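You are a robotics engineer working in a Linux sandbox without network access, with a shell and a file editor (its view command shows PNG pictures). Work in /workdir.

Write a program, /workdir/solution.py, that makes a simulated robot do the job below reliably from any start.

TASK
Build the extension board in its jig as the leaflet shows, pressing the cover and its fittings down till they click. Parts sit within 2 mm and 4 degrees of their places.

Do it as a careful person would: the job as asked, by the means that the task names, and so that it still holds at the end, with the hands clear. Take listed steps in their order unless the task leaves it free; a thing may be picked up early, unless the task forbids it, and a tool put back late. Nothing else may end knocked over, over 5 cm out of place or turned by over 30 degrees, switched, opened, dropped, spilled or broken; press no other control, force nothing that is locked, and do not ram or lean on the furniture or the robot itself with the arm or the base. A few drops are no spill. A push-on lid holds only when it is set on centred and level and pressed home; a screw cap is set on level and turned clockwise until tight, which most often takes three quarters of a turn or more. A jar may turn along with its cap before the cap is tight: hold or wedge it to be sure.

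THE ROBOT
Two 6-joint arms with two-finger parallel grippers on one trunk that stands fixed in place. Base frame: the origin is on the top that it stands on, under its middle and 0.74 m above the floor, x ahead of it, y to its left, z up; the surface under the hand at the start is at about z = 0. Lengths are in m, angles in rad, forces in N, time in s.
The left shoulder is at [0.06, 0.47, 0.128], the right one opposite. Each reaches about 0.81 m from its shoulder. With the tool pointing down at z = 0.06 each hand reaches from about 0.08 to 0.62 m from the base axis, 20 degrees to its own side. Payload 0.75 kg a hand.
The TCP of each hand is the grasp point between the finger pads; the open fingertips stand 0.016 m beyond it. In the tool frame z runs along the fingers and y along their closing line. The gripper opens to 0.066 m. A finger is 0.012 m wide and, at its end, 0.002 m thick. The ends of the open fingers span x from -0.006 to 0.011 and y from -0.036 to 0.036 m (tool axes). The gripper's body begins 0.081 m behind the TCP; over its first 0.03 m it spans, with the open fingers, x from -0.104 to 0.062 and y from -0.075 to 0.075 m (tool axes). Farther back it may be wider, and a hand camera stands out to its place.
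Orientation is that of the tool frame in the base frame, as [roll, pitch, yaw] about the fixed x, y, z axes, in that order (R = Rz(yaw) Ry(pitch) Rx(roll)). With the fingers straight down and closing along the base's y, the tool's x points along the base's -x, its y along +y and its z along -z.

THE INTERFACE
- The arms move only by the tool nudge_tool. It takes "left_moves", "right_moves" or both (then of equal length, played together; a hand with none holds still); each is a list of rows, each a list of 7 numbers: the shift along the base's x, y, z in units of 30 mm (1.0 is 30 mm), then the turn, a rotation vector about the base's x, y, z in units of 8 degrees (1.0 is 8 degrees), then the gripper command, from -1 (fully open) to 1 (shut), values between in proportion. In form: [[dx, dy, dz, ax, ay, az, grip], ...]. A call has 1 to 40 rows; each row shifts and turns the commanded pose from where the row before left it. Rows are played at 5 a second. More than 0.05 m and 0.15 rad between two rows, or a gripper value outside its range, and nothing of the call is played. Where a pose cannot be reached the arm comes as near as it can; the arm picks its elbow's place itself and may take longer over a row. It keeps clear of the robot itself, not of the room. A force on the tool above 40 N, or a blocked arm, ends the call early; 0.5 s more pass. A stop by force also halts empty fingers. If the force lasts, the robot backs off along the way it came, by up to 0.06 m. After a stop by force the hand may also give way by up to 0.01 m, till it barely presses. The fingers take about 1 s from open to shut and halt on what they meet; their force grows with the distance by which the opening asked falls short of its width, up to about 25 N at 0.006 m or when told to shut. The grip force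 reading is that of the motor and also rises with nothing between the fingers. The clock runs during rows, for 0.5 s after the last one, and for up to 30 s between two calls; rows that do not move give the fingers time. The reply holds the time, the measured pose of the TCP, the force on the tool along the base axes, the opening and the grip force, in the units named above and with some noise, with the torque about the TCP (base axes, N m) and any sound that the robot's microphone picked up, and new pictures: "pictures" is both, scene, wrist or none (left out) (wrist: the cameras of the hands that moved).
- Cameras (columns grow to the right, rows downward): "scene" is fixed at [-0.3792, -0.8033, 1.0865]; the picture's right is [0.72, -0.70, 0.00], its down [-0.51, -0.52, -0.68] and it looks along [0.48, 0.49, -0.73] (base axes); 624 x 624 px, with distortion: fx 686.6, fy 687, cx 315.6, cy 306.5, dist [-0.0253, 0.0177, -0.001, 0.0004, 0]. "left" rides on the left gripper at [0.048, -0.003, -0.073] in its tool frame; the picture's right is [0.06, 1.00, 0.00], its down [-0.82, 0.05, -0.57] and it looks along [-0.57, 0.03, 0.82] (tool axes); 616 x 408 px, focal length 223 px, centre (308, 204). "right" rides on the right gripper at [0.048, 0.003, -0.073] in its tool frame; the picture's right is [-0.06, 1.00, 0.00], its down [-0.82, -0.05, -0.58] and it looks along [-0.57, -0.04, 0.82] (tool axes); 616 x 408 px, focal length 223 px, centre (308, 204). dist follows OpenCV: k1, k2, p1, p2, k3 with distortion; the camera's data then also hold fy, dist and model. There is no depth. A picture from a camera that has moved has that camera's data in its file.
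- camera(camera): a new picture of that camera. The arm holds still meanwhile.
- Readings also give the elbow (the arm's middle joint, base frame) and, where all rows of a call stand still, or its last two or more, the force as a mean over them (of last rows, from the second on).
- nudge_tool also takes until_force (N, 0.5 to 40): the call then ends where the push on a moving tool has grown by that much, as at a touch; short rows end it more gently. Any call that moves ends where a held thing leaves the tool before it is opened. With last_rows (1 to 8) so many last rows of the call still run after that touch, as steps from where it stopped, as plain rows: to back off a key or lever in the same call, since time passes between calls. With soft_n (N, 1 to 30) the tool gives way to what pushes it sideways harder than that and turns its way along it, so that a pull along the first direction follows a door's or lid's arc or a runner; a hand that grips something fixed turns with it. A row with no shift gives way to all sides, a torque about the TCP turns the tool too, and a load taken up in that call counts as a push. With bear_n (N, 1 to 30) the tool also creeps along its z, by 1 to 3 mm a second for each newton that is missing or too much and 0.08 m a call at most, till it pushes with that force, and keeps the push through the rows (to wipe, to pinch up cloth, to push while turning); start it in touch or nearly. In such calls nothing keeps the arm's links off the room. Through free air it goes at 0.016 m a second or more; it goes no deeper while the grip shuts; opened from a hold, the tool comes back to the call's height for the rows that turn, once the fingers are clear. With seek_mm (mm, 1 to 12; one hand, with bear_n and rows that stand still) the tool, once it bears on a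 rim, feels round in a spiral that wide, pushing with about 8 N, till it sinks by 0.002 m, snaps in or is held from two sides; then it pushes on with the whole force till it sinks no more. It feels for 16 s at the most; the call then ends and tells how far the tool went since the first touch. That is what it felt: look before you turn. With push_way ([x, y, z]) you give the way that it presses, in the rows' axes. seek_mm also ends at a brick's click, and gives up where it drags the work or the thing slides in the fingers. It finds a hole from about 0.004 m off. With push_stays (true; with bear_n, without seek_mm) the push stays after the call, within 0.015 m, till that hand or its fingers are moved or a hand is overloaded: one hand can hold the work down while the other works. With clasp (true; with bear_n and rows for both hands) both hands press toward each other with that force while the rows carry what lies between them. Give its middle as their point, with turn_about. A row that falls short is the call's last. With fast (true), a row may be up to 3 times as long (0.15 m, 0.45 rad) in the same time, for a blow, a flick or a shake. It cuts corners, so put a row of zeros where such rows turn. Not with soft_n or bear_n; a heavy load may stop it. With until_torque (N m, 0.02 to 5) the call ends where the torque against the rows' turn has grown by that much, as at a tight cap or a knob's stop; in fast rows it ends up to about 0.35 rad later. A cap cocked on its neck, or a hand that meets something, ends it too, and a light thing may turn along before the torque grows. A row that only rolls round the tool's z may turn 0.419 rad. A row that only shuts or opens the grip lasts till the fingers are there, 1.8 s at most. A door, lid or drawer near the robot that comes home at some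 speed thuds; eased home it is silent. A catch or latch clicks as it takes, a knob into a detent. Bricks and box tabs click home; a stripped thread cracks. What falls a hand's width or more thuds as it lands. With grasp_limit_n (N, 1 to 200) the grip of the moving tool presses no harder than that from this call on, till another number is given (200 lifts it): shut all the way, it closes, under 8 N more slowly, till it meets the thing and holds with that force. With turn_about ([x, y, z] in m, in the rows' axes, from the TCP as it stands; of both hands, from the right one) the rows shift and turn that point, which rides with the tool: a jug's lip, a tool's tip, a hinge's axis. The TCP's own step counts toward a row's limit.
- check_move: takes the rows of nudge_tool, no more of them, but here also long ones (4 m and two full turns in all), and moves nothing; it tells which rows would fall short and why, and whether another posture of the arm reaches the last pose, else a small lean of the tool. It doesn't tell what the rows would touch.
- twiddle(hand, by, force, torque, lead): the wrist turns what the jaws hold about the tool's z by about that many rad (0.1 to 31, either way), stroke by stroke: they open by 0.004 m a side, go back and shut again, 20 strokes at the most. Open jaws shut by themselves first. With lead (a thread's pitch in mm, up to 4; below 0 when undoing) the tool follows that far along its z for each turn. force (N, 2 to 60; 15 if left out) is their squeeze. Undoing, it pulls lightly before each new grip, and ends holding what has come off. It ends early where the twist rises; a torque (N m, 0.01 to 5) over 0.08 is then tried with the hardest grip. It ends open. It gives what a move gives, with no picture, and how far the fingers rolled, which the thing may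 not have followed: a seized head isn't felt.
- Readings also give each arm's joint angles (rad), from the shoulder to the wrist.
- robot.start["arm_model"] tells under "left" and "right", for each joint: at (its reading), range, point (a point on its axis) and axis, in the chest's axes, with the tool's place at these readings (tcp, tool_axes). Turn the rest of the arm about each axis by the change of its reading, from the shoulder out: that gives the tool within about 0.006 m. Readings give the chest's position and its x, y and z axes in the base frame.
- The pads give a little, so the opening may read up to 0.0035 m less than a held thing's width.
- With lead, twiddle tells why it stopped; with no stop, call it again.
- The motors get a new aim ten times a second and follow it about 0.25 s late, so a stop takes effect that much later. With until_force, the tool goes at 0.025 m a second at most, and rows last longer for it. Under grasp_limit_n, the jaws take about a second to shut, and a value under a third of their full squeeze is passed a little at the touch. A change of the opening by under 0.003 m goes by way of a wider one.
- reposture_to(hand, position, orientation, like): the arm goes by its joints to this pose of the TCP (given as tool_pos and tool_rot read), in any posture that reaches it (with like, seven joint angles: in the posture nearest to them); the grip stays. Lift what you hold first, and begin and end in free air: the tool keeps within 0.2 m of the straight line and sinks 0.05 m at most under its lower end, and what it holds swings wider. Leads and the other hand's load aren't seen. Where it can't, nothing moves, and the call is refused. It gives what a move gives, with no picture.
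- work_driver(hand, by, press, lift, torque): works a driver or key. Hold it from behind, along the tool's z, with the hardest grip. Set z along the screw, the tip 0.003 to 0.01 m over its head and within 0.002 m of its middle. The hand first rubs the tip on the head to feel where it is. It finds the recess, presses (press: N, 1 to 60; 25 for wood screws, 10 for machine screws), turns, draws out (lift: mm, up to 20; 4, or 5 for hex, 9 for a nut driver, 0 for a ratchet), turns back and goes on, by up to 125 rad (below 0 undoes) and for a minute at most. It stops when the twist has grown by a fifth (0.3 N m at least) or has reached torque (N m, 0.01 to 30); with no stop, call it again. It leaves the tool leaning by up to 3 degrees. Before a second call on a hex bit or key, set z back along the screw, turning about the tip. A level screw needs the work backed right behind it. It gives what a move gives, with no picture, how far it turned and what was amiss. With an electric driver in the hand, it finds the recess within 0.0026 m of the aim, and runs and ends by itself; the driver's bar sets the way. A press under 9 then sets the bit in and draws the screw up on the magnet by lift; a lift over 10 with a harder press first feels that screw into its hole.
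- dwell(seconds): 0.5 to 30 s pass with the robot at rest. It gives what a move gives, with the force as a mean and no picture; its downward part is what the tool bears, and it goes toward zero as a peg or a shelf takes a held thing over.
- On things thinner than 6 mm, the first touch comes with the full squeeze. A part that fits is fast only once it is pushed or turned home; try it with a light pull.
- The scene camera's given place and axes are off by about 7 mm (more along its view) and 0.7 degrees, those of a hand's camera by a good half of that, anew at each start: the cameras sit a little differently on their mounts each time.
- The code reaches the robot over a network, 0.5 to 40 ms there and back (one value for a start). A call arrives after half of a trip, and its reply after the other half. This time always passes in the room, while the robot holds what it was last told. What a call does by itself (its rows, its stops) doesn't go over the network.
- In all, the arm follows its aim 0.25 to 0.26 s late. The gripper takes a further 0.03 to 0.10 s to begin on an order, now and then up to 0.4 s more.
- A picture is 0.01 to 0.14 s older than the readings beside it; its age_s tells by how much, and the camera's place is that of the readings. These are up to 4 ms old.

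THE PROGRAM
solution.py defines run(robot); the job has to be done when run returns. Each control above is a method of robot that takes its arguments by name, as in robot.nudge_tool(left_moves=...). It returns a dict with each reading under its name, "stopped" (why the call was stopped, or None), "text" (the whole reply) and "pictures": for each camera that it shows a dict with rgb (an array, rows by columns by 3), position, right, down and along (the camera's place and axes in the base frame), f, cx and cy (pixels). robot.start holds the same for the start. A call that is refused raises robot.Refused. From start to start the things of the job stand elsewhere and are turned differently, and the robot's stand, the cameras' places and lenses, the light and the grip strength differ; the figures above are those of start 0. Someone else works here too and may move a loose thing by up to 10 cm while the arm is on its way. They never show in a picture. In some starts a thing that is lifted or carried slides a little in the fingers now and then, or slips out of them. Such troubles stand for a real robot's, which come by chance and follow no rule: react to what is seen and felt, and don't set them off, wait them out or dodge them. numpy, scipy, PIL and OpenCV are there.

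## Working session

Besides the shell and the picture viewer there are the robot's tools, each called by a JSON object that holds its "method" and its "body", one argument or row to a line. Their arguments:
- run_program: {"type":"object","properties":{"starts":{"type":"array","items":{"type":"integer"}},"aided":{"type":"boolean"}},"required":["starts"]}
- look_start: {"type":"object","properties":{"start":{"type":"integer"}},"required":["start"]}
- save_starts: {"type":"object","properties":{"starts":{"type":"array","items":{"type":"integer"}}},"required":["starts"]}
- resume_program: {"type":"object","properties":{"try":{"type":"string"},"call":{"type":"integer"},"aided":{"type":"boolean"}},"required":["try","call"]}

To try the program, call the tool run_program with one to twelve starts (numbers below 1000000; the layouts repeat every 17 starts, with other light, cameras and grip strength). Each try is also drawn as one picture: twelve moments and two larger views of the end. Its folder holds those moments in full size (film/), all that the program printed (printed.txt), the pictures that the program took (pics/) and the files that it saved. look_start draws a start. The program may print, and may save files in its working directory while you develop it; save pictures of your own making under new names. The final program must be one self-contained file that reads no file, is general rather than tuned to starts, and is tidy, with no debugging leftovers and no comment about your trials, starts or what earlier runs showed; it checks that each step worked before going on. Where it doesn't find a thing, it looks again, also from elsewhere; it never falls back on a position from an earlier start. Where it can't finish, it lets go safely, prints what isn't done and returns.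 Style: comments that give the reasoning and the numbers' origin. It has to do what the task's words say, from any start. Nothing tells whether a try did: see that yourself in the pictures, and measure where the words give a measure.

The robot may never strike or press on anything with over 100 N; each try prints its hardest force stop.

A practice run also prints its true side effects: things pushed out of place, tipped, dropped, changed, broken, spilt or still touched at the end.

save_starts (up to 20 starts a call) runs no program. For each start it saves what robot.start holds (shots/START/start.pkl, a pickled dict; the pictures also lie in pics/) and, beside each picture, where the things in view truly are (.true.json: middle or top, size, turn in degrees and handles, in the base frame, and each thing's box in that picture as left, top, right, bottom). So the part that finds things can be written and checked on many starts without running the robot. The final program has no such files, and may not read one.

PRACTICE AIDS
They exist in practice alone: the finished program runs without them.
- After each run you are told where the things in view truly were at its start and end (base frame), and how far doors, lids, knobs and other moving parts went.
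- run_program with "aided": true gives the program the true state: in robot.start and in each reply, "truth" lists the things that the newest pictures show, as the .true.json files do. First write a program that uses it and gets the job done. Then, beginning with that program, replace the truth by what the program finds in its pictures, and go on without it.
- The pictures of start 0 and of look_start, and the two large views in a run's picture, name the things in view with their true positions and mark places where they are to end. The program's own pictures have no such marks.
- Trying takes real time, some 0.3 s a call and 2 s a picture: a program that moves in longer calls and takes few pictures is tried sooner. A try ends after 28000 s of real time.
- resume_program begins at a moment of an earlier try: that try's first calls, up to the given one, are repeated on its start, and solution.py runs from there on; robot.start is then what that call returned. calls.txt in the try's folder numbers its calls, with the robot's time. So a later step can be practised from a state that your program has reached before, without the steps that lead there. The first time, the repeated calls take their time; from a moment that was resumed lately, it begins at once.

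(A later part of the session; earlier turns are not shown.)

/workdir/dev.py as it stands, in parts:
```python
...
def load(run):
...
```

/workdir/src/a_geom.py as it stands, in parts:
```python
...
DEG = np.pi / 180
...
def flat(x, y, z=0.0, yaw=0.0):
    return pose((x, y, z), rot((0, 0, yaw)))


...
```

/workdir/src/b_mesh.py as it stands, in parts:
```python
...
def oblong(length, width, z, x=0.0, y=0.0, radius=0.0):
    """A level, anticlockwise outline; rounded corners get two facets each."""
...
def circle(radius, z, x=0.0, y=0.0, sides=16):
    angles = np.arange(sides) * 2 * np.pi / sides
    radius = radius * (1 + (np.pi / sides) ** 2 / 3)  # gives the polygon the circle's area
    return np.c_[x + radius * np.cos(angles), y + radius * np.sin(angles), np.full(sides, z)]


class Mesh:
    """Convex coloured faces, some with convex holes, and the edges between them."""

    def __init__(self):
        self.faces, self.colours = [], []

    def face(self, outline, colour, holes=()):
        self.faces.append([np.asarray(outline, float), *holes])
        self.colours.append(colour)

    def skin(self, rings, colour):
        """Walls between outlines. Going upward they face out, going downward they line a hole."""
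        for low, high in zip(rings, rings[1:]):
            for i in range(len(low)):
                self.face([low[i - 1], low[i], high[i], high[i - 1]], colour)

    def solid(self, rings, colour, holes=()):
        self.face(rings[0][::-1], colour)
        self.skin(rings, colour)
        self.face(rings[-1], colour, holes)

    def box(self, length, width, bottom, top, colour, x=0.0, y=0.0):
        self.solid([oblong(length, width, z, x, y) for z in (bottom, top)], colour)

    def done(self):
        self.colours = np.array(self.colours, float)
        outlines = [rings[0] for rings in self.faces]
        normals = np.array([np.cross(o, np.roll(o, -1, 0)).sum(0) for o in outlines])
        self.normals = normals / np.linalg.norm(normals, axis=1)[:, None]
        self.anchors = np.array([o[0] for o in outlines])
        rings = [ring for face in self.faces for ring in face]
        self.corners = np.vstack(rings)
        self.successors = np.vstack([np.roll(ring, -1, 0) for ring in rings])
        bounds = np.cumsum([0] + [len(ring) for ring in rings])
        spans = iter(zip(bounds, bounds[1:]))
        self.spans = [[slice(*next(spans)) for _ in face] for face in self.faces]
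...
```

View /workdir/v/a.png

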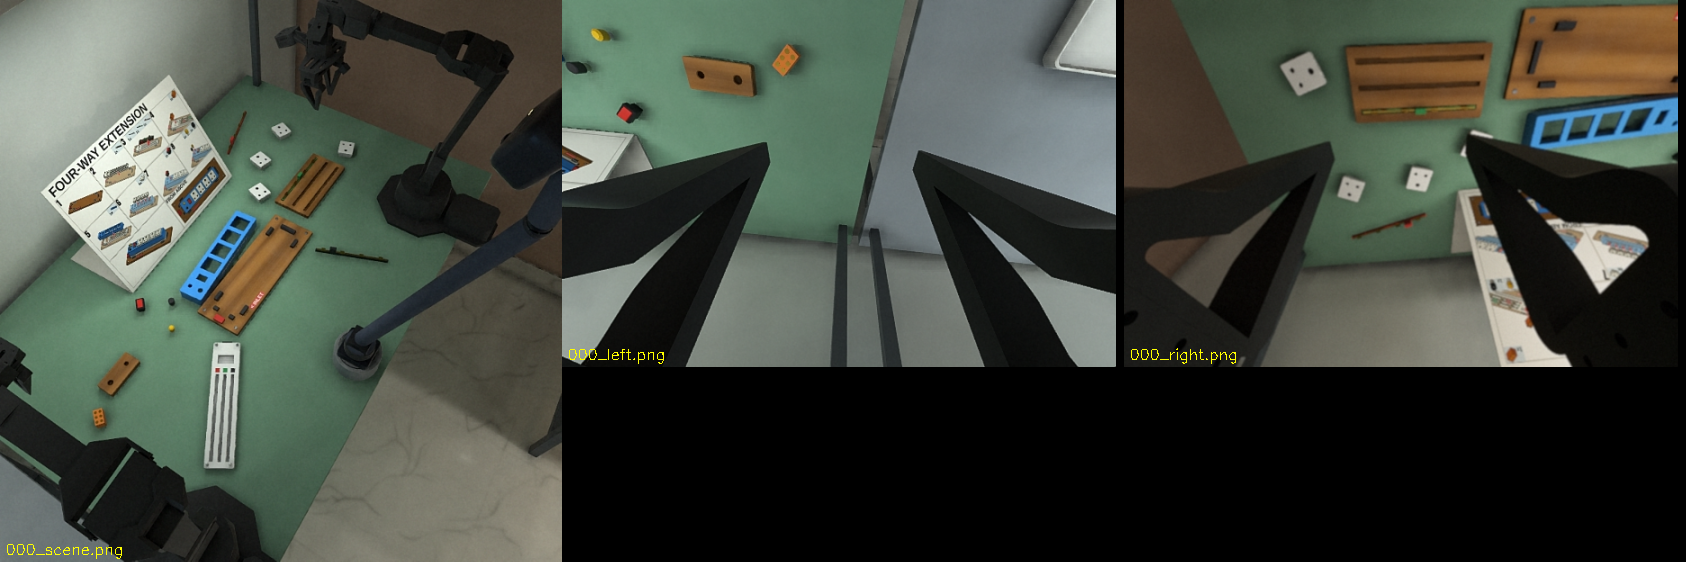

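```bash
cd /workdir; mkdir -p old; cp -r src old/src1; cp solution.py old/collector.py
python3 - <<'E'
s=open('src/b_mesh.py').read()
s=s.replace('''        self.faces, self.colours = [], []
''','''        self.faces, self.colours, self.blocks = [], [], []
''')
s=s.replace('''        self.face(rings[-1], colour, holes)

''','''        self.face(rings[-1], colour, holes)
        self.blocks.append((np.vstack(rings).min(0), np.vstack(rings).max(0)))

    def mark(self, outline, colour):
        """A flat patch of colour. Its outline is returned, to be cut out of the face round it."""
        self.face(outline, colour)
        return outline

    def pit(self, outline, depth, wall, floor=None):
        """Lines a hole. Its outline is returned, to be cut out of the face round it."""
        self.skin([outline, outline - [0, 0, depth]], wall)
        if floor is not None:
            self.face(outline - [0, 0, depth], floor)
        return outline

''')
s=s.replace('"""Convex coloured faces, some with convex holes, and the edges between them."""','"""Convex coloured faces, some with convex holes, their edges, and a box round each solid."""')
open('src/b_mesh.py','w').write(s)
E
cat > src/c_models.py <<'E'
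from b_mesh import *
#<
# ---------------------------------------------------------------------------------------------
# The things of the job. Each frame lies in the middle of the foot. On the board, x runs from the
# inlet to the far end and y away from the robot, as in the leaflet's view from above. Sizes are
# the parts' own, in mm. Colours are those of level faces beside a table that looks like TABLE.
# ---------------------------------------------------------------------------------------------

TABLE, WOOD, DARK = np.array([110, 140, 110]), np.array([160, 105, 52]), np.array([50, 48, 46])
WHITE, BLUE, RED = np.array([250, 248, 232]), np.array([84, 168, 235]), np.array([205, 52, 42])
GREEN, BRASS, STEEL = np.array([55, 150, 75]), np.array([110, 85, 22]), np.array([140, 155, 132])
ORANGE, YELLOW = np.array([245, 133, 45]), np.array([230, 185, 37])

JIG_TOP, SHELL_TOP, COVER_TOP = 10, 22, 50   # heights over the table once assembled
RECESS = 7                                   # depth of the channels, the pocket and the stand's slots
CHANNELS = {"red": -16, "green": 0, "black": 16}
WINDOWS = (-39, 7, 53, 99)
STRIP_COLOURS = {"red": RED, "green": GREEN, "black": DARK}
TABS = {"red": -46, "green": 0, "black": 46}
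LEAFLET_LEAN = 30 * DEG


def jig_mesh():
    m, top = Mesh(), JIG_TOP
    label = m.mark(oblong(50, 12, top, -70, -44.2), RED)
    m.solid([oblong(329, 109.6, z, radius=2.6) for z in (0, top)], WOOD, [label])
    m.box(14, 24, top, top + 5.5, RED, -155.3)
    stop = ((top, 0), (top + 4, 0), (top + 8, 3))  # height, and set-back of the chamfered inner side
    for x, side in itertools.product((-108, 108), (-1, 1)):
        m.solid([oblong(24, 10 - c, z, x, side * (34.7 + c / 2)) for z, c in stop], DARK)
    for end, y, width in ((1, 0, 40), (-1, -21, 12), (-1, 21, 12)):
        m.solid([oblong(10 - c, width, z, end * (136.7 + c / 2), y) for z, c in stop], DARK)
    return m.done()


def shell_mesh():
    m = Mesh()
    holes = [m.pit(oblong(19.8, 33.4, 12, -92), RECESS, 0.8 * WHITE, 0.7 * WHITE)]
    for name, y in CHANNELS.items():
        holes.append(m.pit(oblong(177.4, 6.4, 12, 30, y), RECESS, 0.8 * WHITE, 0.58 * WHITE))
        holes.append(m.mark(oblong(9, 9, 12, -67.1, y), STRIP_COLOURS[name]))
    m.solid([oblong(262, 58, z, radius=3.2) for z in (0, 12)], WHITE, holes)
    m.box(3, 21.6, 2, 12, DARK, -132.5)
    for x, y in itertools.product((-124.7, 124.7), (-22.1, 22.1)):
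        m.solid([circle(r, z, x, y, 8) for r, z in ((2.8, 12), (2.8, 18.5), (1, 22))], WHITE)
    return m.done()


def cover_mesh():
    m = Mesh()
    holes = [oblong(35.2, 39.3, 28, x) for x in WINDOWS] + [oblong(15.2, 23.2, 28, -79)]
    holes += [circle(4.5, 28, -109, 13.5), circle(5.5, 28, -109, -13.5)]
    m.solid([oblong(262, 58, z, radius=3.4) for z in (0, 28)], BLUE,
            [m.pit(hole, 4, 0.5 * BLUE) for hole in holes])
    m.pit(oblong(252, 50, 24), 23.9, 0.25 * BLUE, 0.45 * TABLE)
    return m.done()


def strip_mesh(name):
    m = Mesh()
    m.box(176, 5.3, 0, 8, STRIP_COLOURS[name])
    m.box(174, 2.6, 8, 10.5, BRASS)
    for x in WINDOWS:
        m.box(9.5, 6, 8, 13.3, BRASS, x - 30)
    m.box(16, 8, 8, 23, STRIP_COLOURS[name], TABS[name])
    return m.done()


def terminal_mesh():
    m = Mesh()
    screws = [m.mark(circle(3, 19, x, y, 10), BRASS) for x in (-4.5, 4.5) for y in (-10, 0, 10)]
    m.solid([oblong(18, 32, z) for z in (0, 19)], ORANGE, screws)
    return m.done()


def socket_mesh():
    m = Mesh()
    holes = [m.mark(circle(r, 19, x, y, 12), 0.7 * DARK)
             for r, x, y in ((3.9, 0, 11.2), (2.9, -9.5, -11), (2.9, 9.5, -11))]
    m.box(34, 38, 0, 12, 0.6 * WHITE)
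    m.solid([oblong(39.6, 45.6, z, radius=2.5) for z in (12, 19)], WHITE, holes)
    return m.done()


def switch_mesh():
    m = Mesh()
    m.box(14, 22, 0, 11, DARK)
    m.box(19, 28, 11, 18.8, DARK)
    rocker = oblong(13, 20.7, 20.8)
    rocker[:, 2] += 1.2 * np.sign(rocker[:, 1])
    m.solid([oblong(13, 20.7, 18.8), rocker], RED)
    return m.done()


def turned_mesh(stem, head, colour):
    m = Mesh()
    m.solid([circle(stem, z) for z in (0, head[0][1])], STEEL)
    m.solid([circle(r, z) for r, z in head], colour)
    return m.done()


def stand_mesh():
    m = Mesh()
    slots = [m.pit(oblong(179.4, 7.2, 12, 0, y), RECESS, 0.7 * WOOD, 0.45 * WOOD) for y in (-33, 0, 33)]
    m.solid([oblong(200, 100, z, radius=3) for z in (0, 12)], WOOD, slots)
    return m.done()


def block_mesh():
    m = Mesh()
    holes = [m.mark(circle(5, 14, x, 0, 12), 0.25 * WOOD) for x in (-22, 22)]
    m.solid([oblong(90, 40, z, radius=3) for z in (0, 14)], WOOD, holes)
    return m.done()


def leaflet_mesh():
    """An easel: its frame lies in the middle of the front edge, and it leans away along y."""
    m, back = Mesh(), 265 * np.tan(LEAFLET_LEAN)
    m.solid([oblong(420, 193, 0, 0, 96.5), oblong(420, 2, 265, 0, back + 1)], WHITE)
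    return m.done()


def finger_mesh(side):
    """A finger's blade in the tool's frame, with the inner side of its tip at y = 0."""
    m, rings = Mesh(), []
    for z, front, back, inner, outer in ((-43, 20.4, -22.3, 5.9, 27.5), (15, 9.0, -0.9, -0.1, 1.7)):
        ring = np.array([[front, outer, z], [back, outer, z], [back, inner, z], [front, inner, z]])
        rings.append((ring * [1, side, 1])[::side])
    m.solid(rings, 0.6 * DARK)
    m.done().sharp[:] = False  # its dark faces cannot be told apart: only the outline is of use
    return m


FINGERS = {side: finger_mesh(side) for side in (1, -1)}
FINGERTIP = np.array([4.0, 0, 15.5])  # midway between the middles of both tips, in the tool's frame


class Kind:
    """What is known about one sort of thing.

    grips: (turn of the closing line from the part's y, width there); grip_at: where the fingertips
    go; slide: how far along x the grip may be moved; turns: turns about z that leave it the same;
    depth: how far it goes into its place; clicks: whether it has to be pressed home.
    """

    def __init__(self, name, mesh, grips=(), grip_at=(0, 0, 0), slide=0, turns=1, depth=0, clicks=False):
        self.name, self.mesh, self.grips, self.grip_at = name, mesh, grips, np.array(grip_at, float)
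        self.slide, self.turns, self.depth, self.clicks = slide, turns, depth, clicks
        self.body = [(mesh, np.eye(4))]
        self.top = mesh.high[2]
        self.radius = np.linalg.norm(np.maximum(mesh.high, -mesh.low)[:2])


QUARTER = np.pi / 2
ROUND = 12  # a round part is tried at this many turns
JIG, LEAFLET = Kind("jig", jig_mesh()), Kind("leaflet", leaflet_mesh())
STAND, BLOCK = Kind("strip stand", stand_mesh(), turns=2), Kind("small parts stand", block_mesh(), turns=2)
# The fingertips stay 1 to 3 mm over whatever the part comes to rest in.
SHELL = Kind("shell", shell_mesh(), [(0, 58)], (0, 0, 3), slide=40, depth=8)
COVER = Kind("cover", cover_mesh(), [(0, 58)], (0, 0, 11), slide=40, depth=10, clicks=True)
STRIPS = {name: Kind(name + " strip", strip_mesh(name), [(0, 8)], (TABS[name], 0, 14.5),
                     turns=1 if TABS[name] else 2, depth=RECESS) for name in CHANNELS}
TERMINAL = Kind("terminal block", terminal_mesh(), [(0, 32), (QUARTER, 18)], (0, 0, 9.5),
                turns=2, depth=RECESS)
SOCKET = Kind("socket", socket_mesh(), [(0, 46)], (0, 0, 13), depth=12, clicks=True)
SWITCH = Kind("switch", switch_mesh(), [(0, 28), (QUARTER, 19)], (0, 0, 12), depth=11, clicks=True)
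LENS = Kind("pilot lens", turned_mesh(3.8, ((6, 9.3), (6, 18), (4, 20.7)), YELLOW),
            [(k * np.pi / 6, 12) for k in range(6)], (0, 0, 10.5), turns=ROUND, depth=9.3, clicks=True)
FUSE = Kind("fuse holder", turned_mesh(4.8, ((7, 9.7), (7, 21.3)), DARK),
            [(k * np.pi / 6, 14) for k in range(6)], (0, 0, 11.5), turns=ROUND, depth=9.7, clicks=True)

# The leaflet's steps in their order: each part with its place in the jig's frame.
STEPS = ([(SHELL, flat(0, 0, JIG_TOP))]
         + [(STRIPS[name], flat(30, y, SHELL_TOP - RECESS)) for name, y in CHANNELS.items()]
         + [(TERMINAL, flat(-92, 0, SHELL_TOP - RECESS)), (COVER, flat(0, 0, SHELL_TOP))]
         + [(kind, flat(x, y, COVER_TOP - kind.depth)) for kind, x, y in
            [(SOCKET, x, 0) for x in WINDOWS] + [(SWITCH, -79, 0), (LENS, -109, 13.5), (FUSE, -109, -13.5)]])
E
python3 - <<'E'
import pickle
r=pickle.load(open('/workdir/shots/3/start.pkl','rb')); print(r['arm_model']['left']); print(list(r)); print(r['text'][-600:])
E
```

```text
{'at': [0.88663, 0.19862, 0.0, 1.22871, 0.00122, 1.73433, 0.88244], 'range': [[-3.05433, 3.05433], [-1.81514, 1.22173], [0.0, 0.0], [0.03491, 3.10669], [-3.05433, 3.05433], [-1.8326, 2.19911], [-3.05433, 3.05433]], 'point': [[0.06, 0.47, -0.048], [0.06, 0.47, 0.0], [0.06, 0.47, 0.0], [0.1343, 0.3789, 0.2824], [0.2594, 0.2255, 0.311], [0.3219, 0.1488, 0.3253], [0.3205, 0.1503, 0.2206]], 'axis': [[0.0, 0.0, -1.0], [0.775, 0.632, 0.0], [0.0, 0.0, 0.0], [0.775, 0.632, 0.0], [-0.6255, 0.767, -0.143], [0.7751, 0.6318, -0.0013], [0.0137, -0.0148, 0.9998]], 'slides': [False, False, False, False, False, False, False], 'tcp': [0.3193, 0.1517, 0.1256], 'tool_axes': [[-0.9999, 0.0035, 0.0129], [0.0037, 0.9999, 0.0147], [-0.0129, 0.0148, -0.9998]]}
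['stopped', 'text', 'time', 'left_tool_pos', 'left_tool_rot', 'left_contact_force', 'left_torque', 'left_finger_gap', 'left_grasp_force', 'left_joint angles', 'left_elbow', 'right_tool_pos', 'right_tool_rot', 'right_contact_force', 'right_torque', 'right_finger_gap', 'right_grasp_force', 'right_joint angles', 'right_elbow', 'chest position', 'chest axes', 'pictures', 'arm_model']
eft_torque: [0.04, 0.02, 0.01]
left_finger_gap: 0.0659
left_grasp_force: 0.0
left_joint angles: [0.887, 0.199, 0.0, 1.229, 0.002, 1.735, 0.883]
left_elbow: [0.134, 0.3791, 0.4101]
right_tool_pos: [0.3092, -0.1697, 0.2436]
right_tool_rot: [-3.126, -0.012, -3.136]
right_contact_force: [1.1, -0.4, 0.5]
right_torque: [-0.04, 0.02, -0.03]
right_finger_gap: 0.0659
right_grasp_force: 0.0
right_joint angles: [0.878, 0.12, 0.0, 1.368, 0.0, 1.674, 0.871]
right_elbow: [0.1211, -0.3971, 0.4188]
chest position: [0.0002, -0.0001, 0.1279]
chest axes: [[1.0, -0.0002, 0.0], [0.0002, 1.0, 0.0], [0.0, 0.0, 1.0]]
```

```bash
cd /workdir; ls; ls src; wc -l src/*; cat src/a_geom.py src/b_mesh.py
```

```text
__pycache__
b1.py
b2.py
b3.py
b4.py
bundle.py
crop.py
data.py
dev.py
f1.py
f2.py
k1.py
k2.py
k3.py
k4.py
kin0.py
l1.py
mont.py
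old
pics
pm.py
runs
shots
solution.py
src
start0
t1.py
t2.py
t3.py
v
vis.py
a_geom.py
b_mesh.py
c_models.py
d_vision.py
   72 src/a_geom.py
   84 src/b_mesh.py
  177 src/c_models.py
  244 src/d_vision.py
  577 total
import itertools

import cv2
import numpy as np
from scipy import ndimage
from scipy.spatial.transform import Rotation

DEG = np.pi / 180


# ---------------------------------------------------------------------------------------------
# Poses: 4 x 4 matrices in mm. A twist is [shift in mm, rotation vector in rad].
# ---------------------------------------------------------------------------------------------

def rot(vector):
    return cv2.Rodrigues(np.array(vector, float))[0]


def pose(place=(0, 0, 0), turn=None):
    T = np.eye(4)
    T[:3, 3] = place
    if turn is not None:
        T[:3, :3] = turn
    return T


def flat(x, y, z=0.0, yaw=0.0):
    return pose((x, y, z), rot((0, 0, yaw)))


def inv(T):
    return pose(-T[:3, :3].T @ T[:3, 3], T[:3, :3].T)


def carry(T, points):
    return np.asarray(points, float) @ T[:3, :3].T + T[:3, 3]


def rotvec(R):
    return Rotation.from_matrix(R).as_rotvec()


def from_twist(twist):
    return pose(twist[:3], rot(twist[3:6]))


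def to_twist(T):
    return np.r_[T[:3, 3], rotvec(T[:3, :3])]


def adjoint(T):
    """Turns a twist given in the frame T into the same motion in T's parent frame."""
    A = np.kron(np.eye(2), T[:3, :3])
    A[:3, 3:] = np.cross(T[:3, 3], T[:3, :3], axisb=0, axisc=0)
    return A


def yaw_of(T):
    return np.arctan2(T[1, 0] - T[0, 1], T[0, 0] + T[1, 1])


def tilt_of(T):
    return np.arccos(np.clip(T[2, 2], -1, 1))


def wrap(angle):
    return (angle + np.pi) % (2 * np.pi) - np.pi


def spread(shift, turn):
    """Covariance of a twist from standard deviations in mm and degrees."""
    return np.diag(np.r_[np.broadcast_to(shift, 3), np.broadcast_to(turn, 3) * DEG] ** 2)
from a_geom import *
#<
# ---------------------------------------------------------------------------------------------
# Meshes
# ---------------------------------------------------------------------------------------------

def oblong(length, width, z, x=0.0, y=0.0, radius=0.0):
    """A level, anticlockwise outline; rounded corners get two facets each."""
    points = []
    for quarter, (sx, sy) in enumerate(((1, 1), (-1, 1), (-1, -1), (1, -1))):
        for angle in (np.array([0, 0.5, 1]) + quarter) * np.pi / 2 if radius else [0]:
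            points.append([x + sx * (length / 2 - radius) + radius * np.cos(angle),
                           y + sy * (width / 2 - radius) + radius * np.sin(angle), z])
    return np.array(points)


def circle(radius, z, x=0.0, y=0.0, sides=16):
    angles = np.arange(sides) * 2 * np.pi / sides
    radius = radius * (1 + (np.pi / sides) ** 2 / 3)  # gives the polygon the circle's area
    return np.c_[x + radius * np.cos(angles), y + radius * np.sin(angles), np.full(sides, z)]


class Mesh:
    """Convex coloured faces, some with convex holes, their edges, and a box round each solid."""

    def __init__(self):
        self.faces, self.colours, self.blocks = [], [], []

    def face(self, outline, colour, holes=()):
        self.faces.append([np.asarray(outline, float), *holes])
        self.colours.append(colour)

    def skin(self, rings, colour):
        """Walls between outlines. Going upward they face out, going downward they line a hole."""
        for low, high in zip(rings, rings[1:]):
            for i in range(len(low)):
                self.face([low[i - 1], low[i], high[i], high[i - 1]], colour)

    def solid(self, rings, colour, holes=()):
        self.face(rings[0][::-1], colour)
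        self.skin(rings, colour)
        self.face(rings[-1], colour, holes)
        self.blocks.append((np.vstack(rings).min(0), np.vstack(rings).max(0)))

    def mark(self, outline, colour):
        """A flat patch of colour. Its outline is returned, to be cut out of the face round it."""
        self.face(outline, colour)
        return outline

    def pit(self, outline, depth, wall, floor=None):
        """Lines a hole. Its outline is returned, to be cut out of the face round it."""
        self.skin([outline, outline - [0, 0, depth]], wall)
        if floor is not None:
            self.face(outline - [0, 0, depth], floor)
        return outline

    def box(self, length, width, bottom, top, colour, x=0.0, y=0.0):
        self.solid([oblong(length, width, z, x, y) for z in (bottom, top)], colour)

    def done(self):
        self.colours = np.array(self.colours, float)
        outlines = [rings[0] for rings in self.faces]
        normals = np.array([np.cross(o, np.roll(o, -1, 0)).sum(0) for o in outlines])
        self.normals = normals / np.linalg.norm(normals, axis=1)[:, None]
        self.anchors = np.array([o[0] for o in outlines])
        rings = [ring for face in self.faces for ring in face]
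        self.corners = np.vstack(rings)
        self.successors = np.vstack([np.roll(ring, -1, 0) for ring in rings])
        bounds = np.cumsum([0] + [len(ring) for ring in rings])
        spans = iter(zip(bounds, bounds[1:]))
        self.spans = [[slice(*next(spans)) for _ in face] for face in self.faces]
        self.starts = np.array([span[0].start for span in self.spans])
        shared = {}
        for f, span in enumerate(self.spans):
            for i in range(span[0].start, span[-1].stop):
                ends = (tuple(self.corners[i].round(3)), tuple(self.successors[i].round(3)))
                shared.setdefault(frozenset(ends), []).append((i, f))
        self.edges = np.array([users[0][0] for users in shared.values()])
        self.sides = np.array([(users[0][1], users[-1][1]) for users in shared.values()])
        a, b = self.sides.T
        self.sharp = ((a == b) | ((self.normals[a] * self.normals[b]).sum(1) < 0.8)
                      | (self.colours[a] != self.colours[b]).any(1))
        self.low, self.high = self.corners.min(0), self.corners.max(0)
        return self
```

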